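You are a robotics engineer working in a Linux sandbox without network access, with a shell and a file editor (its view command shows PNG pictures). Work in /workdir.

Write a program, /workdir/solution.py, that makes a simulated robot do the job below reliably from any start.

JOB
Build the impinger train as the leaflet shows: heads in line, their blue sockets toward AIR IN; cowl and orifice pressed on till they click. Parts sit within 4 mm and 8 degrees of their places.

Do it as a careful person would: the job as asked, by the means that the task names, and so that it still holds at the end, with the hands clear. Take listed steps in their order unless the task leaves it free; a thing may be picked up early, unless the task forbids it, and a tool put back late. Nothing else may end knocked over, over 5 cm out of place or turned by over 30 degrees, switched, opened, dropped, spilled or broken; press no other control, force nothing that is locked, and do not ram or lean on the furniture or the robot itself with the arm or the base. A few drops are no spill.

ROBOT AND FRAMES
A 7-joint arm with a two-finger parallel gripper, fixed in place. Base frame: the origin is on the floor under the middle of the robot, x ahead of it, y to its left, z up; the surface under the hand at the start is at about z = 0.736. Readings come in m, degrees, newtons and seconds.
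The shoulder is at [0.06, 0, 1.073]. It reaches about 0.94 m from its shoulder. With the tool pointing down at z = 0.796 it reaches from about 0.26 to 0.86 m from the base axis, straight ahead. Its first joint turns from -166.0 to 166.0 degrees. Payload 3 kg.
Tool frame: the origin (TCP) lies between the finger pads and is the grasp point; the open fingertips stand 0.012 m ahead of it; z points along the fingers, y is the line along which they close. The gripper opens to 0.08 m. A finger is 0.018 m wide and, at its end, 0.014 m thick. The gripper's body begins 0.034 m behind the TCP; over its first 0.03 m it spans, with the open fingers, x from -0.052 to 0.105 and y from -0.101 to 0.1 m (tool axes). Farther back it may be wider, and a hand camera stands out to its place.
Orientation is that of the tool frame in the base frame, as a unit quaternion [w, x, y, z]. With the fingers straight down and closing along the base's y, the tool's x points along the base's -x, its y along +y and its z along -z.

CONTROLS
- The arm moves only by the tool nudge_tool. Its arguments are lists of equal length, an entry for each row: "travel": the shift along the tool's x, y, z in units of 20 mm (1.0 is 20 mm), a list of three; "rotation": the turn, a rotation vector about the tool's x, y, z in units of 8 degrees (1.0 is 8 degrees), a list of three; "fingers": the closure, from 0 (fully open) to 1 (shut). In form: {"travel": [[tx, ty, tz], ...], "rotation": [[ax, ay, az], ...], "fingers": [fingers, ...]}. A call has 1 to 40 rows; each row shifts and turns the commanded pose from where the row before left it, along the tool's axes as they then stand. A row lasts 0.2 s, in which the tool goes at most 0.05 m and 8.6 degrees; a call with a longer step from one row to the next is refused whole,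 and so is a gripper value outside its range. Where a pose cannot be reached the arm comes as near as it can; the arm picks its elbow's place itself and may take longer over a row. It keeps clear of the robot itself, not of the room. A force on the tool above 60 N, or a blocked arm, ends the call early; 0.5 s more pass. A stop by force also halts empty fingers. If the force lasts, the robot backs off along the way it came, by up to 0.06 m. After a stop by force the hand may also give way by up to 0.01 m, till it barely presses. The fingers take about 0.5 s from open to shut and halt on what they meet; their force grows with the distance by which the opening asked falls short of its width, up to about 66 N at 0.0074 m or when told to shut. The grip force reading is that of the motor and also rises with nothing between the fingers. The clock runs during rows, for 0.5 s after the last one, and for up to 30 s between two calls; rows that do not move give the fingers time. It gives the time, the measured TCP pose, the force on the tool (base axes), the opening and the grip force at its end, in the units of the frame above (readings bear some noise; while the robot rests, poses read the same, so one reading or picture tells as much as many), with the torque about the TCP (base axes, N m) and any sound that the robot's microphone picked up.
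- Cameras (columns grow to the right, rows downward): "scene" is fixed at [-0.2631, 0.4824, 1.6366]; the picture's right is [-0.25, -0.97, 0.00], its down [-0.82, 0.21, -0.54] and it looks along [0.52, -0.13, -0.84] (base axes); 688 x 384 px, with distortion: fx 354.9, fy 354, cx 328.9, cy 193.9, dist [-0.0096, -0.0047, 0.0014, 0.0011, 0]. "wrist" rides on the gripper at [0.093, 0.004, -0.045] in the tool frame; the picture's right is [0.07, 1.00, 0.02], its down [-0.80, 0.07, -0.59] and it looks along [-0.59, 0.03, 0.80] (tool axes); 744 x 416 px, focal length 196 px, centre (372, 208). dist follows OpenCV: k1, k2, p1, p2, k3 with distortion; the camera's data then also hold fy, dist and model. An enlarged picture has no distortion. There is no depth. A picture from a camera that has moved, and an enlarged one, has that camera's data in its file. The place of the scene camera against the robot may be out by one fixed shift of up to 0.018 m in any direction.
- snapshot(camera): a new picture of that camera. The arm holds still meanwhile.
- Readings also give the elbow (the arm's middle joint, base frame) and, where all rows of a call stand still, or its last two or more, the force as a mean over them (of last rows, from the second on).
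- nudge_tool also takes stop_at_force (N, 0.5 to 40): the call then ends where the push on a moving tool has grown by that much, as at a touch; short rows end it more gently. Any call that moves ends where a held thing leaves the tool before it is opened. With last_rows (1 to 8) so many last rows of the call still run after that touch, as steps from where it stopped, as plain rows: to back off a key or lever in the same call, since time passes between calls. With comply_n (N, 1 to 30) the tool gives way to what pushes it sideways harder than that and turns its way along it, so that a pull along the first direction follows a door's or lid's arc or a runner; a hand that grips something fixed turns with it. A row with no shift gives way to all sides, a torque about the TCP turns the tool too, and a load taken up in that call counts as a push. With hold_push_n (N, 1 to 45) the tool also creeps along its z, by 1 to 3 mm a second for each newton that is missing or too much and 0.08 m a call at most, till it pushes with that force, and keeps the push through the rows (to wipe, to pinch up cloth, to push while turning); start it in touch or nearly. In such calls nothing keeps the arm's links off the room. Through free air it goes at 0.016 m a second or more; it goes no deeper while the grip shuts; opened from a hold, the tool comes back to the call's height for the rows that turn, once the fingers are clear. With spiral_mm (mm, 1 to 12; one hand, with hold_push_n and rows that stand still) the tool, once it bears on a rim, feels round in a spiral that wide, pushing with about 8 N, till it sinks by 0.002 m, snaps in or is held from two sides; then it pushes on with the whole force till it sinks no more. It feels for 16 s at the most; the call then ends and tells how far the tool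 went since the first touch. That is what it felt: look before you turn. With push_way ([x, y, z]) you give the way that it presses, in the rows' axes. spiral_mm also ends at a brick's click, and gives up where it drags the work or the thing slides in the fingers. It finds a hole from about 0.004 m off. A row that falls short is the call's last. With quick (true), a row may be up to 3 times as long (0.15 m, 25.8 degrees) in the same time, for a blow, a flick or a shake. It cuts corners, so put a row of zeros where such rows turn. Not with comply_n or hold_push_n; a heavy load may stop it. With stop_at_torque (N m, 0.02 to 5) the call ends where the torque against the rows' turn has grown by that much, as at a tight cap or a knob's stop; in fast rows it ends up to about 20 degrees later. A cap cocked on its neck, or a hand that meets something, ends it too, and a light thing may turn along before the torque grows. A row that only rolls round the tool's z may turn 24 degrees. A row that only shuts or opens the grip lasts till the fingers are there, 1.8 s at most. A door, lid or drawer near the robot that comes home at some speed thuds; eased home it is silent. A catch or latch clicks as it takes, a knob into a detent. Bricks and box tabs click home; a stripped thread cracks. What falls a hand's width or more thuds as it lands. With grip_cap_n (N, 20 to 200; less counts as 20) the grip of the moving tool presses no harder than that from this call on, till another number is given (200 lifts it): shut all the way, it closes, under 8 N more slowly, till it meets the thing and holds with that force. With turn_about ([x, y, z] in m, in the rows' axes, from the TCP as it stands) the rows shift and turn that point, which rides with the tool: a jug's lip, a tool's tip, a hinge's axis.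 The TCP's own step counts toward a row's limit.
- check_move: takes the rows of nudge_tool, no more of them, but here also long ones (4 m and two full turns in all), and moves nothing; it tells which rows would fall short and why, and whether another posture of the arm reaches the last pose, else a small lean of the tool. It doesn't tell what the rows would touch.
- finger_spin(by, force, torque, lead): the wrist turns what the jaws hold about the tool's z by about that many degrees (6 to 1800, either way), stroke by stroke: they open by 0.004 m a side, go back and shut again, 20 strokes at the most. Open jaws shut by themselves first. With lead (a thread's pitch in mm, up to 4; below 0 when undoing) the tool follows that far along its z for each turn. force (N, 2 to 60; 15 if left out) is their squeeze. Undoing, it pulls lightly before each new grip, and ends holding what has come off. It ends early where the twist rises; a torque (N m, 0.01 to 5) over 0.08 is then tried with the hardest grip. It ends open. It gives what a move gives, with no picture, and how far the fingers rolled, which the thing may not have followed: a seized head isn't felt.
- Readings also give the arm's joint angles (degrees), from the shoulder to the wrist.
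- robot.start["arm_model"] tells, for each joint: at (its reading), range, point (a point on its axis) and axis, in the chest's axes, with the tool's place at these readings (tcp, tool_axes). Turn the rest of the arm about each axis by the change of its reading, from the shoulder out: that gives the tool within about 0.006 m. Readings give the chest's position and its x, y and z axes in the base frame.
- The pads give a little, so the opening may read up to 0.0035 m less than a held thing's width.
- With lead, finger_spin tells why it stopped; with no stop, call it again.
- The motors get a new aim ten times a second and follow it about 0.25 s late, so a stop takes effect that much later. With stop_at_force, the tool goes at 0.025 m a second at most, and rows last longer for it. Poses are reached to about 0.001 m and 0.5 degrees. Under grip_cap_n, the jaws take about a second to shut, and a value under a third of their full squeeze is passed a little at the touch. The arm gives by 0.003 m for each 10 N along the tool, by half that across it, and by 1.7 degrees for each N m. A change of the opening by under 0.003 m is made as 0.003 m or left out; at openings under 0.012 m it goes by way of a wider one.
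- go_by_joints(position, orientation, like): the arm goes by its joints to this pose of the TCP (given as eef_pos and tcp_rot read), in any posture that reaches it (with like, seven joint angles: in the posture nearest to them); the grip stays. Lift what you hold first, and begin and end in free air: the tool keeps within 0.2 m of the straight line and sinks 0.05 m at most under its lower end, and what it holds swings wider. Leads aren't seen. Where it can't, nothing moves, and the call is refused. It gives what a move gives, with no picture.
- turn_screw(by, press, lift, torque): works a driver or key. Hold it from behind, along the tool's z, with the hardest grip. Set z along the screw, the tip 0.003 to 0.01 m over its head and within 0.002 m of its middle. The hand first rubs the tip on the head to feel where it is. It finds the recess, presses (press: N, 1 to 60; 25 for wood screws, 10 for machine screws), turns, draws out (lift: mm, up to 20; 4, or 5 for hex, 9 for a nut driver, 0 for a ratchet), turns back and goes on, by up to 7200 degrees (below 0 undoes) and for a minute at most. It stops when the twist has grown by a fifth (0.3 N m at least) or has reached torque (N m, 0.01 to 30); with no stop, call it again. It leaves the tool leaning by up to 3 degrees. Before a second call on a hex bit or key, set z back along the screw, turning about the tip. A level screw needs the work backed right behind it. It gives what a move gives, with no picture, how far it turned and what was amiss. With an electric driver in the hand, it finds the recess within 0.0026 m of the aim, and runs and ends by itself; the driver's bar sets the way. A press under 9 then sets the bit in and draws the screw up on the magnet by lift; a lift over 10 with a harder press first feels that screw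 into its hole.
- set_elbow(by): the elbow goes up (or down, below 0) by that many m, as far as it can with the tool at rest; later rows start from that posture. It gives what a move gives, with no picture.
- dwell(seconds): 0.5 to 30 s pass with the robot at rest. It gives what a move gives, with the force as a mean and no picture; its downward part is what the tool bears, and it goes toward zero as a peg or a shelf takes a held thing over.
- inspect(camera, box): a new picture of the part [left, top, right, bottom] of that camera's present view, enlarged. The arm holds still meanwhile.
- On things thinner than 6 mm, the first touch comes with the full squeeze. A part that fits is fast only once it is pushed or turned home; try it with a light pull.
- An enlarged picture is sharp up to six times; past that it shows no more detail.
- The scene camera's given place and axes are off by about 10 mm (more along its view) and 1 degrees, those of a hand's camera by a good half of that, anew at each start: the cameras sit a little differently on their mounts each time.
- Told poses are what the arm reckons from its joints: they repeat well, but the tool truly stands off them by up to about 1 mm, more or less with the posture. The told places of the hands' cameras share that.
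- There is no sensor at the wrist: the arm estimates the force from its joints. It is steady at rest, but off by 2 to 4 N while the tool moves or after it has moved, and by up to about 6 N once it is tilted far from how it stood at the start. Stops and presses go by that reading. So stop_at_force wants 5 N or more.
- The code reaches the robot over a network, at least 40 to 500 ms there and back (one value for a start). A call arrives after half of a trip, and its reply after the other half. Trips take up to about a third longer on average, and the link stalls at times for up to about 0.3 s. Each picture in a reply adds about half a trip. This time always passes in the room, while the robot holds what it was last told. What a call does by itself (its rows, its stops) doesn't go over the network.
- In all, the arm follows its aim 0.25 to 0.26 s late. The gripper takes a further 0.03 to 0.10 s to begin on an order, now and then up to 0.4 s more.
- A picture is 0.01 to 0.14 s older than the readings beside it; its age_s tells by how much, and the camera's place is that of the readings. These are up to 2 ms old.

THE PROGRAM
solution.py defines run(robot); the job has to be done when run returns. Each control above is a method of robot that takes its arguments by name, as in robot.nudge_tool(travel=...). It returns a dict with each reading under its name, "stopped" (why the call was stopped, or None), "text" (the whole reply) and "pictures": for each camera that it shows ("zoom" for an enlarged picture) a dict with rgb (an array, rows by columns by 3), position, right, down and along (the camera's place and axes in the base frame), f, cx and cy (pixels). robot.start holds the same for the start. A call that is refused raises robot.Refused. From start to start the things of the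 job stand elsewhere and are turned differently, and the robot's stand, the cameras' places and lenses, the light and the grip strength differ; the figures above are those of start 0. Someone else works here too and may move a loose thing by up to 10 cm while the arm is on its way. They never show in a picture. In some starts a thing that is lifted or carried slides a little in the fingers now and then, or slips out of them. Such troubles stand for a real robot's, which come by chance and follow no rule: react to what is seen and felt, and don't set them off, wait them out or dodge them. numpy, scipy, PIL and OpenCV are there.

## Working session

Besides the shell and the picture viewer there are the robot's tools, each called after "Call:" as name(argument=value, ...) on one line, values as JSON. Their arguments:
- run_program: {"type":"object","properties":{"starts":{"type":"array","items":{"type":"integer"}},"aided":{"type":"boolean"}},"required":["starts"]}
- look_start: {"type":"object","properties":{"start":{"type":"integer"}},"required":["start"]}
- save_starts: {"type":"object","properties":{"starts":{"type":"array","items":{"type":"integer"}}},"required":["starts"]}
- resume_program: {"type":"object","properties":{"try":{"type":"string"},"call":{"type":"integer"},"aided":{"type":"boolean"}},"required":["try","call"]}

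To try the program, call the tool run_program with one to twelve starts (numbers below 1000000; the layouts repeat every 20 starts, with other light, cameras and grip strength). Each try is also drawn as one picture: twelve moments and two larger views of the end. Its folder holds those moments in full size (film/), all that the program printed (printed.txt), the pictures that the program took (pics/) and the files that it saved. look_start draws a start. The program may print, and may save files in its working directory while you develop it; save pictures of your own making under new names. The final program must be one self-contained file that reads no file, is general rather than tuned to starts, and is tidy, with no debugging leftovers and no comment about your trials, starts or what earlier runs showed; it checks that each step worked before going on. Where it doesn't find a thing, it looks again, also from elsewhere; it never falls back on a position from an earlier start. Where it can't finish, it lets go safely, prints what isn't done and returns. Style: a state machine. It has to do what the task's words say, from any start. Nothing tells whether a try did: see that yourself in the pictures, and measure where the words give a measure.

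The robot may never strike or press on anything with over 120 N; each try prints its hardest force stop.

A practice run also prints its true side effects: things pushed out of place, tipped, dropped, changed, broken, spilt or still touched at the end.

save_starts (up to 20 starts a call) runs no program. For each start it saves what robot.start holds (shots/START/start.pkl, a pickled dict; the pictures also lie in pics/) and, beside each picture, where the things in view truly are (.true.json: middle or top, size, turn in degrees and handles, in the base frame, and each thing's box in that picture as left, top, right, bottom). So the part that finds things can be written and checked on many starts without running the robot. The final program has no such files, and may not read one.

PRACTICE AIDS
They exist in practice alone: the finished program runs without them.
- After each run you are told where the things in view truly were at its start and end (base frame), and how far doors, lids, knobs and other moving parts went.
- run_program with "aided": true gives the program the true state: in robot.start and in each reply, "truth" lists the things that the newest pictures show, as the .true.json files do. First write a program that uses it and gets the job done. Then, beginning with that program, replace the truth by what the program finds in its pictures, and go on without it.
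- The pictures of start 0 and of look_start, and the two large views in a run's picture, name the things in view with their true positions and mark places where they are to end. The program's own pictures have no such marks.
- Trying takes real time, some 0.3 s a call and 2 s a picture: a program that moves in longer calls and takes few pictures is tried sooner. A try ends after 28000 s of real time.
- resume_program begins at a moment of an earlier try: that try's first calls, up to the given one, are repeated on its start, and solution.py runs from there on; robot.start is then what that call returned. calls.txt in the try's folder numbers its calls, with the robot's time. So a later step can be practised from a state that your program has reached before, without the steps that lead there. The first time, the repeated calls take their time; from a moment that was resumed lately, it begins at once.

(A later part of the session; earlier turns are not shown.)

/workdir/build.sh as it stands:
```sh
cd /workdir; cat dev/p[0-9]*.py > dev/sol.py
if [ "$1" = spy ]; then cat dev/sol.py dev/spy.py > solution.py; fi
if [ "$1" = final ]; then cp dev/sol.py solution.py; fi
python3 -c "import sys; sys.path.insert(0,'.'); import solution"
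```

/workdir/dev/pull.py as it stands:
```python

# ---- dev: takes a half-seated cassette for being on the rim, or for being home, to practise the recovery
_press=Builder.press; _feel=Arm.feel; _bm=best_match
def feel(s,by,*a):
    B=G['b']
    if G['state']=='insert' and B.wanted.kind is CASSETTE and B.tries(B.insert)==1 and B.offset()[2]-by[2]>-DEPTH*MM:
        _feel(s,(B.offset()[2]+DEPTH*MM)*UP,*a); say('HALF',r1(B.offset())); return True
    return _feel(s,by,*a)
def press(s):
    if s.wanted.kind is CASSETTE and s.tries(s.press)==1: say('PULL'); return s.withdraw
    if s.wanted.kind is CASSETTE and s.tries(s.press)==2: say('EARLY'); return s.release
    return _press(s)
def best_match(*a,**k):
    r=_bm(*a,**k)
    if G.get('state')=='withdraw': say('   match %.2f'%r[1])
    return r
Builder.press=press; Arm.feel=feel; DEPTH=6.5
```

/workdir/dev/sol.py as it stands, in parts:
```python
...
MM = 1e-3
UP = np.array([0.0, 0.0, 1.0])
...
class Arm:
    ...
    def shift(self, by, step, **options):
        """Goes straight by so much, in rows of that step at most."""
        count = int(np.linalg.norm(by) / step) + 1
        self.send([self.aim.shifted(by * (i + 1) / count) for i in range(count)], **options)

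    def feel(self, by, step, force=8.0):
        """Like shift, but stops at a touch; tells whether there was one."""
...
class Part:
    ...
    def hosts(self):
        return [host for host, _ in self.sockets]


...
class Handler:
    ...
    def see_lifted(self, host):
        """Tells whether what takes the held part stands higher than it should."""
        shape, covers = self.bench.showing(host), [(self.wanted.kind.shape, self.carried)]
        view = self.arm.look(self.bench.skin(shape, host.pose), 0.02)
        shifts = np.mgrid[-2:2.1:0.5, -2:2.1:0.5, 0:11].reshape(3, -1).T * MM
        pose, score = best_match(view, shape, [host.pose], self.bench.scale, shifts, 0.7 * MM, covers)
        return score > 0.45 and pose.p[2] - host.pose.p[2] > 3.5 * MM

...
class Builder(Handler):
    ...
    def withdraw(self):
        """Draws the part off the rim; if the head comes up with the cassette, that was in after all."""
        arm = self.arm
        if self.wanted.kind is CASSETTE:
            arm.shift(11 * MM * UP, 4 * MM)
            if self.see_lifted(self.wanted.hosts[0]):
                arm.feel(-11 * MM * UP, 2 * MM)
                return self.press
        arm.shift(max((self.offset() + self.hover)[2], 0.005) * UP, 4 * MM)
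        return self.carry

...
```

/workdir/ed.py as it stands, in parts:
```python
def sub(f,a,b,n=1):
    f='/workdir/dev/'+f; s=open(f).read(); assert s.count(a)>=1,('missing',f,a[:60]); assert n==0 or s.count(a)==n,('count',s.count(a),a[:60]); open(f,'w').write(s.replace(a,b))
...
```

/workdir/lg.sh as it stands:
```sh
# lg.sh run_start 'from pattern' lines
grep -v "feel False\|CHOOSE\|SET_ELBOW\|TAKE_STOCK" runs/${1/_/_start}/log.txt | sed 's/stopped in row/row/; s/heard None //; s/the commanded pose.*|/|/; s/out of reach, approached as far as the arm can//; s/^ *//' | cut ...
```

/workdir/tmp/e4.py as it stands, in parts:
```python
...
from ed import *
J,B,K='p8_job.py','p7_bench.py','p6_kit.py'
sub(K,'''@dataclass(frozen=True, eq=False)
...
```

```bash
cd /workdir && python3 - <<'E'
from ed import *
sub('p8_job.py','''            arm.shift(0.01 * UP, 4 * MM)
            if self.see_lifted(self.wanted.hosts[0]):
                arm.feel(-0.01 * UP, 2 * MM)''','''            arm.shift(11 * MM * UP, 4 * MM)
            if self.see_lifted(self.wanted.hosts[0]):
                arm.feel(-11 * MM * UP, 2 * MM)''')
E
bash build.sh spy && sed '/EARLY/d' dev/pull.py >> solution.py && python3 -c "import solution"; awk 'length>120' dev/sol.py
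```

```text
(no output)
```

Call:
run_program(starts=[39,61,69], aided=true)

```text
start 39: the program ran to its end; ended at 888 s after 532 calls; force stops 0; side effects: none; picture: runs/028_start39/film.png
truly, at the start (base frame, m): impinger bottle middle [0.391, 0.588, 0.779], turned -103.0 degrees; impinger head middle [0.539, 0.584, 0.803], turned 3.0 degrees; impinger bottle middle [0.379, 0.419, 0.779], turned -106.0 degrees; impinger head middle [0.546, 0.525, 0.803], turned -17.0 degrees; impinger bottle middle [0.343, 0.335, 0.779], turned -98.0 degrees; impinger head middle [0.553, 0.466, 0.803], turned -77.0 degrees; impinger bottle middle [0.391, 0.238, 0.779], turned -50.0 degrees; impinger head middle [0.56, 0.406, 0.803], turned 63.0 degrees; amber link tube middle [0.496, -0.157, 0.76], turned 130.0 degrees; amber link tube middle [0.547, -0.219, 0.76], turned -49.0 degrees; amber link tube middle [0.597, -0.28, 0.76], turned 130.0 degrees; inlet filter cassette middle [0.546, -0.106, 0.76], turned -76.0 degrees; drying tube middle [0.621, -0.196, 0.774], turned 119.0 degrees; inlet cowl middle [0.562, -0.155, 0.764], turned -79.0 degrees; brass orifice middle [0.657, -0.241, 0.758], turned -132.0 degrees; impinger head stand middle [0.55, 0.495, 0.779], turned -83.0 degrees
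truly, at the end (base frame, m): impinger bottle middle [0.53, 0.224, 0.786], turned -126.0 degrees; impinger head middle [0.529, 0.224, 0.81], turned -68.0 degrees; impinger bottle middle [0.557, 0.162, 0.786], turned -113.0 degrees; impinger head middle [0.557, 0.162, 0.81], turned -68.0 degrees; impinger bottle middle [0.582, 0.099, 0.786], turned -166.0 degrees; impinger head middle [0.582, 0.099, 0.81], turned -67.0 degrees; impinger bottle middle [0.608, 0.038, 0.786], turned -87.0 degrees; impinger head middle [0.609, 0.037, 0.81], turned -66.0 degrees; amber link tube middle [0.543, 0.193, 0.88], turned -66.0 degrees; amber link tube middle [0.569, 0.131, 0.88], turned 111.0 degrees; amber link tube middle [0.595, 0.068, 0.88], turned 114.0 degrees; inlet filter cassette middle [0.524, 0.236, 0.88], turned 36.0 degrees; drying tube middle [0.614, 0.026, 0.894], turned 141.0 degrees; inlet cowl middle [0.524, 0.236, 0.912], turned -13.0 degrees; brass orifice middle [0.614, 0.026, 0.941], turned -113.0 degrees; cooling block middle [0.569, 0.131, 0.752], turned -67.0 degrees
The impinger train is built.
again: [('press', 12, 2)]

start 61: the program ran to its end; ended at 852 s after 498 calls; force stops 0; side effects: none; picture: runs/028_start61/film.png
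truly, at the start (base frame, m): impinger bottle middle [0.355, 0.422, 0.783], turned -83.0 degrees; impinger head middle [0.613, 0.525, 0.809], turned -63.0 degrees; impinger bottle middle [0.432, 0.428, 0.783], turned -108.0 degrees; impinger head middle [0.603, 0.461, 0.809], turned -127.0 degrees; impinger bottle middle [0.345, 0.358, 0.783], turned -48.0 degrees; impinger head middle [0.594, 0.396, 0.809], turned -124.0 degrees; impinger bottle middle [0.441, 0.333, 0.783], turned -66.0 degrees; impinger head middle [0.584, 0.332, 0.809], turned 23.0 degrees; amber link tube middle [0.402, -0.197, 0.762], turned 116.0 degrees; amber link tube middle [0.44, -0.275, 0.762], turned 116.0 degrees; amber link tube middle [0.478, -0.352, 0.762], turned 116.0 degrees; inlet filter cassette middle [0.468, -0.155, 0.762], turned -131.0 degrees; drying tube middle [0.524, -0.269, 0.777], turned 143.0 degrees; inlet cowl middle [0.491, -0.226, 0.767], turned -172.0 degrees
truly, at the end (base frame, m): impinger bottle middle [0.411, 0.136, 0.791], turned -126.0 degrees; impinger head middle [0.412, 0.136, 0.817], turned -42.0 degrees; impinger bottle middle [0.466, 0.088, 0.791], turned -148.0 degrees; impinger head middle [0.466, 0.087, 0.817], turned -42.0 degrees; impinger bottle middle [0.522, 0.04, 0.791], turned -88.0 degrees; impinger head middle [0.523, 0.039, 0.817], turned -41.0 degrees; impinger bottle middle [0.578, -0.009, 0.791], turned -107.0 degrees; impinger head middle [0.577, -0.009, 0.817], turned -41.0 degrees; amber link tube middle [0.439, 0.112, 0.893], turned 137.0 degrees; amber link tube middle [0.494, 0.063, 0.893], turned 140.0 degrees; amber link tube middle [0.55, 0.015, 0.893], turned 139.0 degrees; inlet filter cassette middle [0.402,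 0.145, 0.893], turned -143.0 degrees; drying tube middle [0.589, -0.019, 0.908], turned 175.0 degrees; inlet cowl middle [0.402, 0.145, 0.928], turned -139.0 degrees; brass orifice middle [0.589, -0.019, 0.959], turned 94.0 degrees; cooling block middle [0.494, 0.064, 0.754], turned -41.0 degrees
The impinger train is built.
again: [('press', 12, 2)]

start 69: the program ran to its end; ended at 1129 s after 618 calls; force stops 0; side effects: none; picture: runs/028_start69/film.png
truly, at the start (base frame, m): impinger bottle middle [0.026, 0.66, 0.789], turned -84.0 degrees; impinger head middle [0.153, 0.796, 0.814], turned -36.0 degrees; impinger bottle middle [0.091, 0.492, 0.789], turned -26.0 degrees; impinger head middle [0.183, 0.739, 0.814], turned 133.0 degrees; impinger bottle middle [0.16, 0.459, 0.789], turned -55.0 degrees; impinger head middle [0.213, 0.681, 0.814], turned -176.0 degrees; impinger bottle middle [0.161, 0.575, 0.789], turned -18.0 degrees; impinger head middle [0.244, 0.624, 0.814], turned -71.0 degrees; amber link tube middle [0.419, 0.147, 0.767], turned 158.0 degrees; amber link tube middle [0.499, 0.115, 0.767], turned 158.0 degrees; amber link tube middle [0.579, 0.082, 0.767], turned -23.0 degrees; inlet filter cassette middle [0.44, 0.222, 0.767], turned -21.0 degrees; drying tube middle [0.558, 0.175, 0.783], turned -5.0 degrees; inlet cowl middle [0.493, 0.213, 0.772], turned -158.0 degrees; brass orifice middle [0.616, 0.151, 0.765], turned -136.0 degrees; fittings holder middle [0.514, 0.151, 0.746], turned -22.0 degrees
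truly, at the end (base frame, m): impinger bottle middle [0.274, 0.374, 0.796], turned -117.0 degrees; impinger head middle [0.274, 0.374, 0.822], turned 12.0 degrees; impinger bottle middle [0.346, 0.389, 0.796], turned -59.0 degrees; impinger head middle [0.345, 0.389, 0.822], turned 13.0 degrees; impinger bottle middle [0.49, 0.421, 0.796], turned -88.0 degrees; impinger head middle [0.418, 0.406, 0.822], turned 13.0 degrees; impinger bottle middle [0.417, 0.406, 0.796], turned -20.0 degrees; impinger head middle [0.49, 0.421, 0.822], turned 12.0 degrees; amber link tube middle [0.31, 0.382, 0.898], turned -167.0 degrees; amber link tube middle [0.382, 0.398, 0.898], turned -167.0 degrees; amber link tube middle [0.454, 0.414, 0.898], turned -169.0 degrees; inlet filter cassette middle [0.26, 0.371, 0.898], turned 50.0 degrees; drying tube middle [0.503, 0.424, 0.913], turned 24.0 degrees; inlet cowl middle [0.26, 0.371, 0.933], turned 154.0 degrees; brass orifice middle [0.503, 0.424, 0.964], turned 106.0 degrees; cooling block middle [0.381, 0.397, 0.759], turned 12.0 degrees
The impinger train is built.
again: [('approach', 5, 3), ('survey', 5, 2), ('take_stock', 5, 2), ('choose', 5, 3), ('approach', 6, 2), ('pick', 6, 2), ('lift', 6, 2), ('choose', 6, 2), ('press', 12, 2), ('verify', 14, 3), ('straighten', 14, 2)]
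```

```bash
cd /workdir; bash lg.sh 028_69 "APPROACH head 5" 14 150; bash lg.sh 028_69 "VERIFY orifice" 30 150 | grep -v grip; bash build.sh spy; tail -3 solution.py | cut -c1-100
```

```text
#162 t277 APPROACH head 5 
#164 refit head False [0.04, 0.14] err [20.0 -262.5 -8.1] tilt 0.0/0 dyaw -12.0 
#164 t285 SURVEY head 5 
stock True 1000 [] 10
#183 t308 APPROACH head 5 
#185 refit head False [0.03, 0.14] err [20.0 -262.5 -8.3] tilt 0.0/0 dyaw -12.0 
#185 t345 SURVEY head 5 
stock True 1000 [] 10
#213 t379 APPROACH head 5 
#215 refit head True [0.95, 0.95] err [-0.4 -0.2 -0.3] tilt 0.1/0 dyaw -0.1 
#218 refit head True [0.92, 0.92] err [-0.4 -0.2 -0.3] tilt 0.1/0 dyaw -0.1 
#218 t417 PICK head 5 [106   0   0]
#221 grip 17.4
#221 t423 LIFT head 5 
#549 t978 VERIFY orifice 14 
#551 refit orifice False [0.04, 0.08] err [10.9 -7.7 0.1] tilt 0.0/9 dyaw -3.8 seat [0.0 0.0 0.0]
#557 resolve orifice True 0.6 err [-0.0 -0.9 -0.9] tilt 8.7/9 dyaw -1.5 seat [-13.2 8.5 -1.2]
#557 t991 STRAIGHTEN orifice 14 
#566 t1013 VERIFY orifice 14 
#568 refit orifice False [0.0, 0.41] err [-9.1 8.3 0.1] tilt 0.0/8 dyaw -1.5 seat [0.0 0.0 0.0]
#574 resolve orifice True 0.65 err [-0.8 -0.1 -0.2] tilt 8.7/8 dyaw -1.9 seat [10.6 -10.3 -0.5]
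#574 t1026 STRAIGHTEN orifice 14 
#583 t1046 VERIFY orifice 14 
#585 refit orifice True [0.58, 0.62] err [-0.0 -0.4 0.1] tilt 0.3/0 dyaw -0.9 seat [-0.8 0.3 -0.0]
#585 t1048 INSPECT orifice 14 
#593 resolve link True 0.74 err [-0.1 -0.6 -0.8] tilt 0.7/0 dyaw -0.7 seat [0.5 -0.3 -0.1]
#599 resolve link True 0.82 err [-0.6 -0.6 -0.7] tilt 0.2/0 dyaw -0.4 seat [-0.3 -0.7 -0.1]
#605 resolve link True 0.81 err [-0.5 -0.9 -1.0] tilt 0.6/0 dyaw -0.4 seat [-0.3 -0.5 -0.4]
#611 resolve cassette True 0.87 err [-0.5 -0.9 0.1] tilt 0.7/0 seat [0.1 -0.4 0.1]
#617 resolve drying tube True 0.88 err [0.2 -0.1 0.4] tilt 0.2/0 seat [-0.5 0.5 0.2]
#617 t1125 FINISH orifice 14 
    except Exception: say(traceback.format_exc()); print(OUT[-1][-600:])
    open('log.txt','w').write('\n'.join(OUT)+'\n'); pickle.dump(EV,open('ev.pkl','wb'))
    print('again:',[(k[0].__name__,k[1] and B.bench.train.index(k[1]),v) for k,v in B.visits.items()
```

Call:
run_program(starts=[70,71,72,73,74,75,76,77,78,79,80,81])

```text
start 70: the program ran to its end; ended at 971 s after 479 calls; force stops 0; side effects: none; picture: runs/029_start70/film.png
truly, at the start (base frame, m): impinger bottle middle [0.152, 0.654, 0.792], turned -28.0 degrees; impinger head middle [0.169, 0.805, 0.817], turned -56.0 degrees; impinger bottle middle [0.04, 0.647, 0.792], turned -38.0 degrees; impinger head middle [0.21, 0.757, 0.817], turned -135.0 degrees; impinger bottle middle [0.09, 0.575, 0.792], turned -2.0 degrees; impinger head middle [0.251, 0.709, 0.817], turned -130.0 degrees; impinger bottle middle [0.209, 0.528, 0.792], turned -43.0 degrees; impinger head middle [0.291, 0.661, 0.817], turned -108.0 degrees; amber link tube middle [0.557, 0.256, 0.771], turned 94.0 degrees; amber link tube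 middle [0.563, 0.173, 0.771], turned 94.0 degrees; amber link tube middle [0.569, 0.089, 0.771], turned -85.0 degrees; inlet filter cassette middle [0.631, 0.27, 0.771], turned -52.0 degrees; drying tube middle [0.64, 0.147, 0.786], turned 146.0 degrees; inlet cowl middle [0.642, 0.201, 0.776], turned 130.0 degrees; brass orifice middle [0.645, 0.086, 0.769], turned -159.0 degrees; cooling block middle [0.423, 0.398, 0.763], turned -90.0 degrees
truly, at the end (base frame, m): impinger bottle middle [0.424, 0.362, 0.799], turned -43.0 degrees; impinger head middle [0.423, 0.505, 0.824], turned -90.0 degrees; impinger bottle middle [0.422, 0.505, 0.799], turned -67.0 degrees; impinger head middle [0.423, 0.434, 0.824], turned -90.0 degrees; impinger bottle middle [0.423, 0.435, 0.799], turned -47.0 degrees; impinger head middle [0.424, 0.363, 0.824], turned -90.0 degrees; impinger bottle middle [0.424, 0.291, 0.799], turned -72.0 degrees; impinger head middle [0.424, 0.291, 0.824], turned -89.0 degrees; amber link tube middle [0.423, 0.47, 0.898], turned 90.0 degrees; amber link tube middle [0.424, 0.398, 0.898], turned 92.0 degrees; amber link tube middle [0.424, 0.327, 0.898], turned -91.0 degrees; inlet filter cassette middle [0.423, 0.519, 0.898], turned -21.0 degrees; drying tube middle [0.424, 0.278, 0.913], turned 176.0 degrees; inlet cowl middle [0.423, 0.519, 0.932], turned 161.0 degrees; brass orifice middle [0.424, 0.278, 0.962], turned -131.0 degrees; cooling block middle [0.423, 0.398, 0.763], turned -90.0 degrees
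The impinger train is built.
again: []

start 71: the program ran to its end; ended at 818 s after 523 calls; force stops 0; side effects: none; picture: runs/029_start71/film.png
truly, at the start (base frame, m): impinger bottle middle [0.343, 0.455, 0.796], turned -57.0 degrees; impinger head middle [0.555, 0.531, 0.82], turned 162.0 degrees; impinger bottle middle [0.4, 0.362, 0.796], turned -49.0 degrees; impinger head middle [0.55, 0.472, 0.82], turned -62.0 degrees; impinger bottle middle [0.426, 0.427, 0.796], turned -47.0 degrees; impinger head middle [0.546, 0.412, 0.82], turned 179.0 degrees; impinger bottle middle [0.337, 0.2, 0.796], turned -106.0 degrees; impinger head middle [0.541, 0.353, 0.82], turned 80.0 degrees; amber link tube middle [0.555, -0.097, 0.777], turned 120.0 degrees; amber link tube middle [0.595, -0.166, 0.777], turned 120.0 degrees; amber link tube middle [0.635, -0.234, 0.777], turned 120.0 degrees; inlet filter cassette middle [0.613, -0.054, 0.777], turned -179.0 degrees; drying tube middle [0.672, -0.155, 0.791], turned -143.0 degrees; inlet cowl middle [0.632, -0.105, 0.782], turned -95.0 degrees; brass orifice middle [0.701, -0.205, 0.775], turned 140.0 degrees; impinger head stand middle [0.548, 0.442, 0.796], turned -94.0 degrees
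truly, at the end (base frame, m): impinger bottle middle [0.553, 0.194, 0.803], turned -95.0 degrees; impinger head middle [0.553, 0.194, 0.827], turned -114.0 degrees; impinger bottle middle [0.5, 0.07, 0.803], turned -87.0 degrees; impinger head middle [0.527, 0.132, 0.827], turned -113.0 degrees; impinger bottle middle [0.527, 0.133, 0.803], turned -41.0 degrees; impinger head middle [0.5, 0.07, 0.827], turned -114.0 degrees; impinger bottle middle [0.474, 0.008, 0.803], turned -144.0 degrees; impinger head middle [0.473, 0.008, 0.827], turned -112.0 degrees; amber link tube middle [0.54, 0.163, 0.897], turned 67.0 degrees; amber link tube middle [0.514, 0.101, 0.897], turned -113.0 degrees; amber link tube middle [0.487, 0.039, 0.897], turned -114.0 degrees; inlet filter cassette middle [0.558, 0.205, 0.897], turned -127.0 degrees; drying tube middle [0.468, -0.005, 0.911], turned -138.0 degrees; inlet cowl middle [0.558, 0.205, 0.93], turned -59.0 degrees; brass orifice middle [0.468, -0.005, 0.958], turned 156.0 degrees; cooling block middle [0.513, 0.101, 0.77], turned -113.0 degrees
The impinger train is built.
again: [('approach', 4, 2), ('pick', 4, 2), ('lift', 4, 2), ('carry', 4, 2), ('align', 4, 2), ('insert', 4, 2), ('press', 4, 2), ('release', 4, 2), ('verify', 4, 2), ('choose', 4, 2)]

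start 72: the program ran to its end; ended at 847 s after 506 calls; force stops 0; side effects: none; picture: runs/029_start72/film.png
truly, at the start (base frame, m): impinger bottle middle [0.135, 0.724, 0.789], turned -35.0 degrees; impinger head middle [0.196, 0.776, 0.813], turned 172.0 degrees; impinger bottle middle [0.208, 0.458, 0.789], turned -75.0 degrees; impinger head middle [0.241, 0.739, 0.813], turned -135.0 degrees; impinger bottle middle [0.133, 0.522, 0.789], turned -45.0 degrees; impinger head middle [0.287, 0.701, 0.813], turned 110.0 degrees; impinger bottle middle [0.261, 0.563, 0.789], turned -103.0 degrees; impinger head middle [0.333, 0.663, 0.813], turned 62.0 degrees; amber link tube middle [0.555, 0.157, 0.77], turned 171.0 degrees; amber link tube middle [0.633, 0.145, 0.77], turned 171.0 degrees; amber link tube middle [0.711, 0.132, 0.77], turned 171.0 degrees; inlet filter cassette middle [0.559, 0.229, 0.77], turned 116.0 degrees; drying tube middle [0.674, 0.21, 0.784], turned -101.0 degrees; inlet cowl middle [0.595, 0.204, 0.774], turned -108.0 degrees; brass orifice middle [0.73, 0.201, 0.768], turned -47.0 degrees; cooling block middle [0.43, 0.367, 0.762], turned -4.0 degrees
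truly, at the end (base frame, m): impinger bottle middle [0.33, 0.375, 0.796], turned -24.0 degrees; impinger head middle [0.33, 0.375, 0.82], turned -3.0 degrees; impinger bottle middle [0.531, 0.359, 0.796], turned -110.0 degrees; impinger head middle [0.398, 0.37, 0.82], turned -5.0 degrees; impinger bottle middle [0.397, 0.37, 0.796], turned -79.0 degrees; impinger head middle [0.465, 0.364, 0.82], turned -4.0 degrees; impinger bottle middle [0.464, 0.364, 0.796], turned -137.0 degrees; impinger head middle [0.531, 0.36, 0.82], turned -4.0 degrees; amber link tube middle [0.364, 0.373, 0.889], turned 175.0 degrees; amber link tube middle [0.431, 0.367, 0.889], turned 176.0 degrees; amber link tube middle [0.498, 0.362, 0.889], turned 176.0 degrees; inlet filter cassette middle [0.317, 0.376, 0.889], turned 141.0 degrees; drying tube middle [0.544, 0.358, 0.903], turned -89.0 degrees; inlet cowl middle [0.317, 0.376, 0.922], turned -97.0 degrees; brass orifice middle [0.544, 0.358, 0.95], turned -33.0 degrees; cooling block middle [0.43, 0.367, 0.762], turned -4.0 degrees
The impinger train is built.
again: [('verify', 14, 2)]

start 73: the program ran to its end; ended at 1471 s after 884 calls; force stops 0; side effects: none; picture: runs/029_start73/film.png
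truly, at the start (base frame, m): impinger bottle middle [0.353, 0.333, 0.782], turned -62.0 degrees; impinger head middle [0.568, 0.499, 0.806], turned 137.0 degrees; impinger bottle middle [0.442, 0.4, 0.782], turned -122.0 degrees; impinger head middle [0.554, 0.44, 0.806], turned -93.0 degrees; impinger bottle middle [0.419, 0.319, 0.782], turned -78.0 degrees; impinger head middle [0.54, 0.381, 0.806], turned -50.0 degrees; impinger bottle middle [0.362, 0.195, 0.782], turned -46.0 degrees; impinger head middle [0.526, 0.322, 0.806], turned 144.0 degrees; amber link tube middle [0.53, -0.231, 0.762], turned 123.0 degrees; amber link tube middle [0.574, -0.299, 0.762], turned 123.0 degrees; amber link tube middle [0.618, -0.367, 0.762], turned 123.0 degrees; inlet filter cassette middle [0.587, -0.185, 0.763], turned -81.0 degrees; drying tube middle [0.652, -0.285, 0.777], turned -115.0 degrees; inlet cowl middle [0.607, -0.248, 0.767], turned 12.0 degrees; brass orifice middle [0.684, -0.334, 0.761], turned 135.0 degrees; fittings holder middle [0.605, -0.279, 0.743], turned -57.0 degrees
truly, at the end (base frame, m): impinger bottle middle [0.552, 0.081, 0.789], turned -83.0 degrees; impinger head middle [0.54, 0.149, 0.814], turned -80.0 degrees; impinger bottle middle [0.54, 0.149, 0.789], turned -84.0 degrees; impinger head middle [0.552, 0.081, 0.814], turned -79.0 degrees; impinger bottle middle [0.564, 0.014, 0.789], turned -79.0 degrees; impinger head middle [0.564, 0.013, 0.814], turned -77.0 degrees; impinger bottle middle [0.574, -0.053, 0.789], turned -87.0 degrees; impinger head middle [0.574, -0.052, 0.814], turned -110.0 degrees; amber link tube middle [0.546, 0.115, 0.885], turned -80.0 degrees; amber link tube middle [0.558, 0.047, 0.885],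 turned -82.0 degrees; amber link tube middle [0.573, -0.019, 0.885], turned 106.0 degrees; inlet filter cassette middle [0.538, 0.162, 0.885], turned 19.0 degrees; drying tube middle [0.57, -0.065, 0.899], turned -122.0 degrees; inlet cowl middle [0.538, 0.162, 0.918], turned 81.0 degrees; brass orifice middle [0.57, -0.065, 0.946], turned 160.0 degrees; cooling block middle [0.557, 0.048, 0.755], turned -80.0 degrees
The impinger train is built.
again: [('verify', 8, 2), ('choose', 8, 2), ('approach', 10, 8), ('pick', 10, 8), ('lift', 10, 6), ('carry', 10, 12), ('align', 10, 12), ('insert', 10, 12), ('press', 10, 6), ('release', 10, 6), ('verify', 10, 11), ('choose', 10, 10), ('verify', 14, 2), ('choose', 14, 2), ('inspect', 14, 2), ('withdraw', 10, 6), ('straighten', 10, 3), ('recover', 10, 2), ('inspect', 10, 2)]

start 74: the program ran to its end; ended at 760 s after 489 calls; force stops 0; side effects: none; picture: runs/029_start74/film.png
truly, at the start (base frame, m): impinger bottle middle [0.202, 0.485, 0.794], turned -48.0 degrees; impinger head middle [0.291, 0.749, 0.817], turned 15.0 degrees; impinger bottle middle [0.087, 0.5, 0.794], turned -27.0 degrees; impinger head middle [0.306, 0.692, 0.817], turned -165.0 degrees; impinger bottle middle [0.211, 0.4, 0.794], turned -54.0 degrees; impinger head middle [0.32, 0.635, 0.817], turned 50.0 degrees; impinger bottle middle [0.28, 0.39, 0.794], turned -54.0 degrees; impinger head middle [0.335, 0.578, 0.817], turned -62.0 degrees; amber link tube middle [0.584, 0.116, 0.774], turned 116.0 degrees; amber link tube middle [0.619, 0.046, 0.774], turned 118.0 degrees; amber link tube middle [0.654, -0.025, 0.774], turned 116.0 degrees; inlet filter cassette middle [0.643, 0.155, 0.775], turned -79.0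 degrees; drying tube middle [0.695, 0.051, 0.788], turned -69.0 degrees; inlet cowl middle [0.657, 0.094, 0.779], turned 176.0 degrees; brass orifice middle [0.72, 0.0, 0.773], turned 38.0 degrees; fittings holder middle [0.65, 0.061, 0.755], turned -64.0 degrees
truly, at the end (base frame, m): impinger bottle middle [0.416, 0.295, 0.801], turned -80.0 degrees; impinger head middle [0.349, 0.297, 0.824], turned -2.0 degrees; impinger bottle middle [0.349, 0.297, 0.801], turned -74.0 degrees; impinger head middle [0.416, 0.296, 0.824], turned -1.0 degrees; impinger bottle middle [0.482, 0.293, 0.801], turned -87.0 degrees; impinger head middle [0.483, 0.294, 0.824], turned -3.0 degrees; impinger bottle middle [0.549, 0.291, 0.801], turned -57.0 degrees; impinger head middle [0.549, 0.291, 0.824], turned -2.0 degrees; amber link tube middle [0.382, 0.296, 0.893], turned 179.0 degrees; amber link tube middle [0.449, 0.295, 0.893], turned 179.0 degrees; amber link tube middle [0.516, 0.292, 0.893], turned 178.0 degrees; inlet filter cassette middle [0.337, 0.298, 0.893], turned -110.0 degrees; drying tube middle [0.562, 0.291, 0.907], turned -40.0 degrees; inlet cowl middle [0.337, 0.298, 0.926], turned -155.0 degrees; brass orifice middle [0.562, 0.291, 0.953], turned 73.0 degrees; leaflet middle [0.719, 0.383, 0.873], turned -57.0 degrees
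The impinger train is built.
again: []

start 75: the program ran to its end; ended at 797 s after 461 calls; force stops 0; side effects: none; picture: runs/029_start75/film.png
truly, at the start (base frame, m): impinger bottle middle [0.091, 0.678, 0.777], turned -81.0 degrees; impinger head middle [0.337, 0.7, 0.8], turned -67.0 degrees; impinger bottle middle [0.279, 0.62, 0.777], turned -60.0 degrees; impinger head middle [0.366, 0.65, 0.8], turned -68.0 degrees; impinger bottle middle [0.302, 0.547, 0.777], turned -64.0 degrees; impinger head middle [0.396, 0.6, 0.8], turned 40.0 degrees; impinger bottle middle [0.182, 0.456, 0.777], turned -47.0 degrees; impinger head middle [0.425, 0.55, 0.8], turned -67.0 degrees; amber link tube middle [0.475, 0.09, 0.757], turned 147.0 degrees; amber link tube middle [0.541, 0.048, 0.757], turned 147.0 degrees; amber link tube middle [0.606, 0.006, 0.757], turned 147.0 degrees; inlet filter cassette middle [0.507, 0.153, 0.758], turned -152.0 degrees; drying tube middle [0.603, 0.091, 0.771], turned 93.0 degrees; inlet cowl middle [0.534, 0.103, 0.762], turned 111.0 degrees; brass orifice middle [0.65, 0.061, 0.756], turned -143.0 degrees; cooling block middle [0.353, 0.375, 0.75], turned -49.0 degrees
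truly, at the end (base frame, m): impinger bottle middle [0.289, 0.449, 0.783], turned -101.0 degrees; impinger head middle [0.289, 0.448, 0.807], turned -50.0 degrees; impinger bottle middle [0.332, 0.4, 0.783], turned -4.0 degrees; impinger head middle [0.333, 0.4, 0.807], turned -49.0 degrees; impinger bottle middle [0.419, 0.3, 0.783], turned -68.0 degrees; impinger head middle [0.375, 0.35, 0.807], turned -50.0 degrees; impinger bottle middle [0.375, 0.35, 0.783], turned -51.0 degrees; impinger head middle [0.418, 0.299, 0.807], turned -49.0 degrees; amber link tube middle [0.311, 0.424, 0.875], turned -48.0 degrees; amber link tube middle [0.354, 0.376, 0.875], turned -49.0 degrees; amber link tube middle [0.397, 0.325, 0.875], turned -50.0 degrees; inlet filter cassette middle [0.281, 0.457, 0.875], turned -37.0 degrees; drying tube middle [0.427, 0.29, 0.888], turned 117.0 degrees; inlet cowl middle [0.281, 0.457, 0.906], turned -178.0 degrees; brass orifice middle [0.427, 0.29, 0.934], turned -110.0 degrees; cooling block middle [0.353, 0.375, 0.75], turned -49.0 degrees
The impinger train is built.
again: []

start 76: the program ran to its end; ended at 905 s after 531 calls; force stops 0; side effects: none; picture: runs/029_start76/film.png
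truly, at the start (base frame, m): impinger bottle middle [0.478, 0.547, 0.784], turned -87.0 degrees; impinger head middle [0.6, 0.551, 0.807], turned 95.0 degrees; impinger bottle middle [0.319, 0.392, 0.784], turned -72.0 degrees; impinger head middle [0.607, 0.494, 0.807], turned -59.0 degrees; impinger bottle middle [0.436, 0.408, 0.784], turned -65.0 degrees; impinger head middle [0.614, 0.437, 0.807], turned -99.0 degrees; impinger bottle middle [0.431, 0.246, 0.784], turned -58.0 degrees; impinger head middle [0.621, 0.38, 0.807], turned -167.0 degrees; amber link tube middle [0.453, -0.149, 0.765], turned 82.0 degrees; amber link tube middle [0.443, -0.226, 0.765], turned 82.0 degrees; amber link tube middle [0.433, -0.302, 0.765], turned 82.0 degrees; inlet filter cassette middle [0.523, -0.151, 0.765], turned -14.0 degrees; drying tube middle [0.508, -0.263, 0.778], turned -85.0 degrees; inlet cowl middle [0.495, -0.199, 0.769], turned -127.0 degrees; brass orifice middle [0.501, -0.319, 0.763], turned -13.0 degrees; fittings holder middle [0.477, -0.23, 0.746], turned -98.0 degrees
truly, at the end (base frame, m): impinger bottle middle [0.607, 0.197, 0.79], turned -141.0 degrees; impinger head middle [0.607, 0.196, 0.814], turned -101.0 degrees; impinger bottle middle [0.596, 0.133, 0.79], turned -111.0 degrees; impinger head middle [0.597, 0.132, 0.814], turned -100.0 degrees; impinger bottle middle [0.584, 0.068, 0.79], turned -105.0 degrees; impinger head middle [0.585, 0.068, 0.814], turned -100.0 degrees; impinger bottle middle [0.573, 0.005, 0.79], turned -84.0 degrees; impinger head middle [0.573, 0.004, 0.814], turned -100.0 degrees; amber link tube middle [0.602, 0.164, 0.881], turned -99.0 degrees; amber link tube middle [0.591, 0.1, 0.881], turned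 -101.0 degrees; amber link tube middle [0.579, 0.036, 0.881], turned -100.0 degrees; inlet filter cassette middle [0.609, 0.208, 0.881], turned 35.0 degrees; drying tube middle [0.571, -0.008, 0.895], turned -53.0 degrees; inlet cowl middle [0.609, 0.208, 0.913], turned -76.0 degrees; brass orifice middle [0.571, -0.008, 0.94], turned 19.0 degrees; cooling block middle [0.59, 0.101, 0.758], turned -100.0 degrees
The impinger train is built.
again: [('approach', 7, 2), ('pick', 7, 2), ('lift', 7, 2), ('carry', 7, 2), ('align', 7, 2), ('insert', 7, 2), ('press', 7, 2), ('release', 7, 2), ('verify', 7, 2), ('choose', 7, 2), ('verify', 14, 2)]

start 77: the program ran to its end; ended at 1063 s after 604 calls; force stops 0; side effects: none; picture: runs/029_start77/film.png
truly, at the start (base frame, m): impinger bottle middle [0.448, 0.57, 0.781], turned -126.0 degrees; impinger head middle [0.592, 0.551, 0.804], turned 77.0 degrees; impinger bottle middle [0.336, 0.296, 0.781], turned -74.0 degrees; impinger head middle [0.611, 0.497, 0.804], turned -72.0 degrees; impinger bottle middle [0.47, 0.444, 0.781], turned -58.0 degrees; impinger head middle [0.63, 0.443, 0.804], turned 108.0 degrees; impinger bottle middle [0.491, 0.317, 0.781], turned -114.0 degrees; impinger head middle [0.649, 0.39, 0.804], turned 156.0 degrees; amber link tube middle [0.601, -0.136, 0.763], turned 103.0 degrees; amber link tube middle [0.618, -0.21, 0.763], turned 103.0 degrees; amber link tube middle [0.636, -0.284, 0.763], turned 103.0 degrees; inlet filter cassette middle [0.666, -0.113, 0.763], turned 20.0 degrees; drying tube middle [0.691, -0.222, 0.776], turned 58.0 degrees; inlet cowl middle [0.688, -0.173, 0.767], turned 52.0 degrees; brass orifice middle [0.704, -0.276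, 0.761], turned -42.0 degrees; impinger head stand middle [0.62, 0.47, 0.781], turned -71.0 degrees
truly, at the end (base frame, m): impinger bottle middle [0.592, 0.264, 0.788], turned -154.0 degrees; impinger head middle [0.592, 0.264, 0.811], turned -119.0 degrees; impinger bottle middle [0.53, 0.152, 0.788], turned -104.0 degrees; impinger head middle [0.562, 0.208, 0.811], turned -119.0 degrees; impinger bottle middle [0.562, 0.208, 0.788], turned -87.0 degrees; impinger head middle [0.53, 0.152, 0.811], turned -119.0 degrees; impinger bottle middle [0.499, 0.094, 0.788], turned 135.0 degrees; impinger head middle [0.499, 0.094, 0.811], turned -120.0 degrees; amber link tube middle [0.577, 0.236, 0.878], turned -118.0 degrees; amber link tube middle [0.546, 0.18, 0.878], turned -121.0 degrees; amber link tube middle [0.515, 0.123, 0.878], turned -117.0 degrees; inlet filter cassette middle [0.599, 0.275, 0.878], turned 85.0 degrees; drying tube middle [0.494, 0.084, 0.891], turned 88.0 degrees; inlet cowl middle [0.599, 0.275, 0.909], turned 99.0 degrees; brass orifice middle [0.494, 0.084, 0.936], turned -14.0 degrees; cooling block middle [0.545, 0.18, 0.756], turned -119.0 degrees
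The impinger train is built.
again: [('approach', 0, 3), ('pick', 0, 3), ('lift', 0, 3), ('carry', 0, 3), ('choose', 0, 3), ('approach', 6, 2), ('pick', 6, 2), ('lift', 6, 2), ('choose', 6, 2), ('approach', 7, 2), ('pick', 7, 2), ('lift', 7, 2), ('carry', 7, 2), ('align', 7, 2), ('insert', 7, 2), ('press', 7, 2), ('release', 7, 2), ('verify', 7, 2), ('choose', 7, 2)]

start 78: the program ran to its end; ended at 855 s after 529 calls; force stops 0; side effects: none; picture: runs/029_start78/film.png
truly, at the start (base frame, m): impinger bottle middle [0.406, 0.57, 0.791], turned -45.0 degrees; impinger head middle [0.537, 0.493, 0.815], turned -178.0 degrees; impinger bottle middle [0.385, 0.507, 0.791], turned -47.0 degrees; impinger head middle [0.566, 0.44, 0.815], turned -3.0 degrees; impinger bottle middle [0.445, 0.425, 0.791], turned -115.0 degrees; impinger head middle [0.595, 0.388, 0.815], turned 166.0 degrees; impinger bottle middle [0.397, 0.354, 0.791], turned -57.0 degrees; impinger head middle [0.623, 0.335, 0.815], turned -57.0 degrees; amber link tube middle [0.508, -0.066, 0.771], turned 101.0 degrees; amber link tube middle [0.523, -0.144, 0.771], turned 101.0 degrees; amber link tube middle [0.538, -0.223, 0.771], turned 101.0 degrees; inlet filter cassette middle [0.577, -0.044, 0.772], turned -70.0 degrees; drying tube middle [0.6, -0.16, 0.786], turned -78.0 degrees; inlet cowl middle [0.603, -0.086, 0.776], turned -41.0 degrees; brass orifice middle [0.611, -0.217, 0.77], turned -28.0 degrees; cooling block middle [0.457, 0.146, 0.764], turned -38.0 degrees
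truly, at the end (base frame, m): impinger bottle middle [0.376, 0.208, 0.798], turned -97.0 degrees; impinger head middle [0.376, 0.207, 0.822], turned -38.0 degrees; impinger bottle middle [0.43, 0.166, 0.798], turned -99.0 degrees; impinger head middle [0.43, 0.166, 0.822], turned -37.0 degrees; impinger bottle middle [0.484, 0.124, 0.798], turned -152.0 degrees; impinger head middle [0.485, 0.124, 0.822], turned -38.0 degrees; impinger bottle middle [0.538, 0.083, 0.798], turned -94.0 degrees; impinger head middle [0.538, 0.083, 0.822], turned -38.0 degrees; amber link tube middle [0.403, 0.187, 0.893], turned 143.0 degrees; amber link tube middle [0.457, 0.145, 0.893], turned 142.0 degrees; amber link tube middle [0.511, 0.104, 0.893], turned 144.0 degrees; inlet filter cassette middle [0.366, 0.215, 0.893], turned -63.0 degrees; drying tube middle [0.549, 0.075, 0.907], turned -56.0 degrees; inlet cowl middle [0.366, 0.215, 0.926], turned -36.0 degrees; brass orifice middle [0.549, 0.075, 0.955], turned 7.0 degrees; cooling block middle [0.457, 0.146, 0.764], turned -38.0 degrees
The impinger train is built.
again: [('survey', None, 2), ('take_stock', None, 2), ('verify', 14, 2)]

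start 79: the program ran to its end; ended at 816 s after 495 calls; force stops 0; side effects: none; picture: runs/029_start79/film.png
truly, at the start (base frame, m): impinger bottle middle [0.391, 0.588, 0.779], turned -103.0 degrees; impinger head middle [0.539, 0.584, 0.803], turned 3.0 degrees; impinger bottle middle [0.379, 0.419, 0.779], turned -106.0 degrees; impinger head middle [0.546, 0.525, 0.803], turned -17.0 degrees; impinger bottle middle [0.343, 0.335, 0.779], turned -98.0 degrees; impinger head middle [0.553, 0.466, 0.803], turned -77.0 degrees; impinger bottle middle [0.391, 0.238, 0.779], turned -50.0 degrees; impinger head middle [0.56, 0.406, 0.803], turned 63.0 degrees; amber link tube middle [0.496, -0.157, 0.76], turned 130.0 degrees; amber link tube middle [0.547, -0.219, 0.76], turned -49.0 degrees; amber link tube middle [0.597, -0.28, 0.76], turned 130.0 degrees; inlet filter cassette middle [0.546, -0.106, 0.76], turned -76.0 degrees; drying tube middle [0.621, -0.196, 0.774], turned 119.0 degrees; inlet cowl middle [0.562, -0.155, 0.764], turned -79.0 degrees; brass orifice middle [0.657, -0.241, 0.758], turned -132.0 degrees; fittings holder middle [0.574, -0.196, 0.741], turned -50.0 degrees
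truly, at the end (base frame, m): impinger bottle middle [0.53, 0.224, 0.786], turned -110.0 degrees; impinger head middle [0.53, 0.224, 0.81], turned -67.0 degrees; impinger bottle middle [0.557, 0.162, 0.786], turned -112.0 degrees; impinger head middle [0.557, 0.162, 0.81], turned -68.0 degrees; impinger bottle middle [0.582, 0.099, 0.786], turned -165.0 degrees; impinger head middle [0.583, 0.099, 0.81], turned -68.0 degrees; impinger bottle middle [0.608, 0.037, 0.786], turned -87.0 degrees; impinger head middle [0.609, 0.037, 0.81], turned -67.0 degrees; amber link tube middle [0.544, 0.193, 0.88], turned -66.0 degrees; amber link tube middle [0.57, 0.13, 0.88], turned 112.0 degrees; amber link tube middle [0.596, 0.068, 0.88], turned 113.0 degrees; inlet filter cassette middle [0.526, 0.236, 0.88], turned -98.0 degrees; drying tube middle [0.613, 0.026, 0.894], turned 142.0 degrees; inlet cowl middle [0.525, 0.236, 0.912], turned -12.0 degrees; brass orifice middle [0.613, 0.026, 0.941], turned -113.0 degrees; cooling block middle [0.569, 0.131, 0.752], turned -67.0 degrees
The impinger train is built.
again: []

start 80: the program ran to its end; ended at 883 s after 483 calls; force stops 0; side effects: none; picture: runs/029_start80/film.png
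truly, at the start (base frame, m): impinger bottle middle [0.035, 0.638, 0.785], turned -21.0 degrees; impinger head middle [0.163, 0.722, 0.81], turned -55.0 degrees; impinger bottle middle [0.108, 0.609, 0.785], turned -69.0 degrees; impinger head middle [0.208, 0.68, 0.81], turned -141.0 degrees; impinger bottle middle [0.157, 0.495, 0.785], turned -7.0 degrees; impinger head middle [0.253, 0.638, 0.81], turned -100.0 degrees; impinger bottle middle [0.19, 0.391, 0.785], turned -22.0 degrees; impinger head middle [0.298, 0.596, 0.81], turned -44.0 degrees; amber link tube middle [0.461, 0.135, 0.765], turned 111.0 degrees; amber link tube middle [0.491, 0.059, 0.765], turned 111.0 degrees; amber link tube middle [0.521, -0.018, 0.765], turned 111.0 degrees; inlet filter cassette middle [0.527, 0.169, 0.765], turned 2.0 degrees; drying tube middle [0.571, 0.057, 0.78], turned 112.0 degrees; inlet cowl middle [0.527, 0.1, 0.77], turned 146.0 degrees; brass orifice middle [0.592, 0.001, 0.763], turned -156.0 degrees; cooling block middle [0.325, 0.363, 0.758], turned -95.0 degrees
truly, at the end (base frame, m): impinger bottle middle [0.334, 0.467, 0.792], turned -56.0 degrees; impinger head middle [0.334, 0.467, 0.817], turned -96.0 degrees; impinger bottle middle [0.329, 0.398, 0.793], turned -89.0 degrees; impinger head middle [0.329, 0.398, 0.817], turned -95.0 degrees; impinger bottle middle [0.323, 0.329, 0.792], turned -58.0 degrees; impinger head middle [0.323, 0.329, 0.817], turned -96.0 degrees; impinger bottle middle [0.316, 0.26, 0.792], turned -42.0 degrees; impinger head middle [0.316, 0.26, 0.817], turned -94.0 degrees; amber link tube middle [0.331, 0.433, 0.889], turned 87.0 degrees; amber link tube middle [0.326, 0.364, 0.889], turned -95.0 degrees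; amber link tube middle [0.319, 0.295, 0.889], turned -94.0 degrees; inlet filter cassette middle [0.336, 0.481, 0.889], turned -153.0 degrees; drying tube middle [0.315, 0.247, 0.904], turned 152.0 degrees; inlet cowl middle [0.336, 0.481, 0.923], turned -159.0 degrees; brass orifice middle [0.315, 0.247, 0.952], turned -114.0 degrees; cooling block middle [0.325, 0.363, 0.758], turned -95.0 degrees
The impinger train is built.
again: [('verify', 14, 2)]

start 81: the program ran to its end; ended at 871 s after 466 calls; force stops 0; side effects: none; picture: runs/029_start81/film.png
truly, at the start (base frame, m): impinger bottle middle [0.355, 0.422, 0.783], turned -83.0 degrees; impinger head middle [0.613, 0.525, 0.809], turned -63.0 degrees; impinger bottle middle [0.432, 0.428, 0.783], turned -108.0 degrees; impinger head middle [0.603, 0.461, 0.809], turned -127.0 degrees; impinger bottle middle [0.345, 0.358, 0.783], turned -48.0 degrees; impinger head middle [0.594, 0.396, 0.809], turned -124.0 degrees; impinger bottle middle [0.441, 0.333, 0.783], turned -66.0 degrees; impinger head middle [0.584, 0.332, 0.809], turned 23.0 degrees; amber link tube middle [0.402, -0.197, 0.762], turned 116.0 degrees; amber link tube middle [0.44, -0.274, 0.762], turned 116.0 degrees; amber link tube middle [0.478, -0.352, 0.762], turned 116.0 degrees; inlet filter cassette middle [0.468, -0.155, 0.762], turned -131.0 degrees; drying tube middle [0.524, -0.269, 0.777], turned 143.0 degrees; inlet cowl middle [0.491, -0.226, 0.767], turned -172.0 degrees; brass orifice middle [0.552, -0.325, 0.76], turned 64.0 degrees; cooling block middle [0.494, 0.064, 0.754], turned -41.0 degrees
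truly, at the end (base frame, m): impinger bottle middle [0.411, 0.137, 0.791], turned -124.0 degrees; impinger head middle [0.411, 0.137, 0.817], turned -41.0 degrees; impinger bottle middle [0.467, 0.088, 0.791], turned -149.0 degrees; impinger head middle [0.466, 0.088, 0.817], turned -41.0 degrees; impinger bottle middle [0.522, 0.04, 0.791], turned -89.0 degrees; impinger head middle [0.522, 0.04, 0.817], turned -41.0 degrees; impinger bottle middle [0.577, -0.009, 0.791], turned -107.0 degrees; impinger head middle [0.578, -0.009, 0.817], turned -41.0 degrees; amber link tube middle [0.438, 0.112, 0.893], turned 138.0 degrees; amber link tube middle [0.494, 0.064, 0.893], turned 140.0 degrees; amber link tube middle [0.55, 0.016, 0.893], turned 138.0 degrees; inlet filter cassette middle [0.401, 0.146, 0.893], turned -144.0 degrees; drying tube middle [0.589, -0.018, 0.908], turned 176.0 degrees; inlet cowl middle [0.401, 0.146, 0.928], turned -139.0 degrees; brass orifice middle [0.589, -0.019, 0.959], turned 93.0 degrees; cooling block middle [0.494, 0.064, 0.754], turned -41.0 degrees
The impinger train is built.
again: []
```

```bash
cd /workdir; bash lg.sh 029_73 "INSERT head 4" 12 140; echo ...; bash lg.sh 029_73 "CARRY link 10" 90 130 | grep -v "grip\|STOP row.*touch\|PRESS\|RELEASE\|LIFT\|PICK"
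```

```text
#150 t234 INSERT head 4 [106   0   0]
#156 STOP row 9: touch | F [0.0 0.3 0.4] w 16.0 [574.2 -55.2 867.8] 
#156 feel True off [-0.7 -0.5 0.4] F [0.0 0.3 0.4]
#156 t248 PRESS head 4 
#156 t248 RELEASE head 4 
#157 grip 25.8
#158 t251 VERIFY head 4 
#160 refit head True [0.92, 0.92] tilt 0.1 seat [1.5 1.6 -0.0]
#160 t252 APPROACH head 5 
#162 refit head True [0.96, 0.96] tilt 0.1 
#165 refit head True [0.93, 0.93] tilt 0.1 
#165 t260 PICK head 5 [91  0  0]
...
#302 t497 CARRY link 10 
#304 held None [0.74, 0.74, 0.69] [0.0 -0.0 -1.2] [0.1 -1.9] tilt 1.7
#305 refit head True [0.65, 0.85] tilt 0.0 seat [1.4 2.7 -0.0]
#305 refit head True [0.91, 0.91] tilt 0.1 seat [1.3 2.6 -0.0]
#305 t502 ALIGN link 10 
#307 held None [0.58, 0.68, 0.64] [-0.1 0.7 -1.0] [0.1 -1.8] tilt 0.4
#308 refit head True [0.81, 0.82] tilt 0.0 seat [1.2 3.0 -0.0]
#308 refit head True [0.79, 0.79] tilt 0.1 seat [1.3 2.6 -0.0]
#308 t505 INSERT link 10 [-77   0  -2]
#314 feel True off [0.1 0.5 0.8] F [0.5 0.6 -2.0]
#316 t518 VERIFY link 10 
#318 refit link True [0.8, 0.79] tilt 0.0 seat [-2.1 -0.8 -0.0]
#319 refit head True [0.63, 0.63] tilt 0.1 seat [0.0 2.1 -0.0]
#319 refit head True [0.8, 0.8] tilt 0.1 seat [-0.1 2.0 -0.0]
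#319 t520 APPROACH drying tube 11 
#321 refit drying tube True [0.04, 0.83] tilt 4.0 
#324 refit drying tube True [0.73, 0.88] tilt 0.4 
#328 t536 CARRY drying tube 11 
#330 held None [0.65, 0.65, 0.65] [-0.5 0.0 -9.4] [0.0 -0.3] tilt 0.9
#331 refit head True [0.8, 0.79] tilt 0.2 seat [-0.3 2.4 0.0]
#331 t540 ALIGN drying tube 11 
#333 held None [0.73, 0.73, 0.66] [-0.5 -0.0 -9.4] [0.0 -0.3] tilt 0.2
#334 refit head True [0.78, 0.8] tilt 0.2 seat [-0.1 2.1 0.0]
#334 t543 INSERT drying tube 11 [12  0  0]
#340 feel True off [-0.8 -0.2 0.5] F [-0.1 0.1 0.2]
#342 t555 VERIFY drying tube 11 
#344 refit drying tube True [0.91, 0.91] tilt 0.2 seat [0.2 -0.6 0.0]
#345 refit head True [0.65, 0.67] tilt 0.2 seat [-0.0 1.7 0.0]
#345 t556 APPROACH cassette 12 
#347 refit cassette True [0.05, 0.88] tilt 0.5 
#350 refit cassette True [0.86, 0.86] tilt 0.1 
#354 t572 CARRY cassette 12 
#356 held None [0.64, 0.64, 0.59] [1.8 0.0 -10.8] [0.0 -0.2] tilt 0.7
#357 refit head True [0.79, 0.8] tilt 0.2 seat [-0.4 1.0 0.0]
#357 t578 ALIGN cassette 12 
#359 held None [0.61, 0.61, 0.54] [1.8 -0.0 -10.8] [0.0 -0.2] tilt 0.4
#360 refit head True [0.78, 0.78] tilt 0.2 seat [0.4 1.0 0.1]
#360 t580 INSERT cassette 12 [51  0  0]
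#366 feel True off [-0.7 0.0 0.6] F [2.7 0.0 0.2]
#368 t593 VERIFY cassette 12 
#370 refit cassette True [0.88, 0.88] tilt 0.7 seat [0.5 -0.4 -0.0]
#371 refit head True [0.54, 0.53] tilt 0.2 seat [0.3 0.9 0.1]
#371 t594 APPROACH cowl 13 
#373 refit cowl True [0.08, 0.91] tilt 0.1 
#376 refit cowl True [0.91, 0.91] tilt 0.1 
#380 t611 CARRY cowl 13 
#382 held None [0.68, 0.67, 0.69] [0.1 0.0 -8.1] [0.5 -0.2] tilt 0.7
#383 refit cassette True [0.74, 0.66] tilt 0.4 seat [-0.0 0.5 -0.0]
#383 t618 ALIGN cowl 13 
#385 held None [0.64, 0.64, 0.54] [0.1 0.0 -8.1] [0.5 -0.1] tilt 0.3
#386 refit cassette True [0.71, 0.73] tilt 1.0 seat [0.9 0.2 -0.1]
#386 t620 INSERT cowl 13 [30  0  0]
#392 feel True off [-0.9 -0.5 -0.5] F [-0.2 -0.2 1.7]
#399 STOP None | heard snap F [0.0 -0.5 12.5] w 30.0 [538.0 162.7 926.5] 
bear 3:-0.5 4:-0.5 6:-0.4 8:-0.3 10:-0.2 12:-0.0 13:0.2 14:1.1 10:1.0 7:1.0 6:0.9 4:0.8 2:0.7
#406 t642 VERIFY cowl 13 
#408 refit cowl True [0.91, 0.91] tilt 0.1 seat [-0.2 -0.9 0.0]
#408 t643 APPROACH orifice 14 
#410 refit orifice True [0.07, 0.9] tilt 0.0 
#413 refit orifice True [0.91, 0.91] tilt 0.0 
#417 t660 CARRY orifice 14 
#419 held None [0.42, 0.42, 0.43] [-0.7 0.1 -0.2] [0.1 0.1] tilt 0.8
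```

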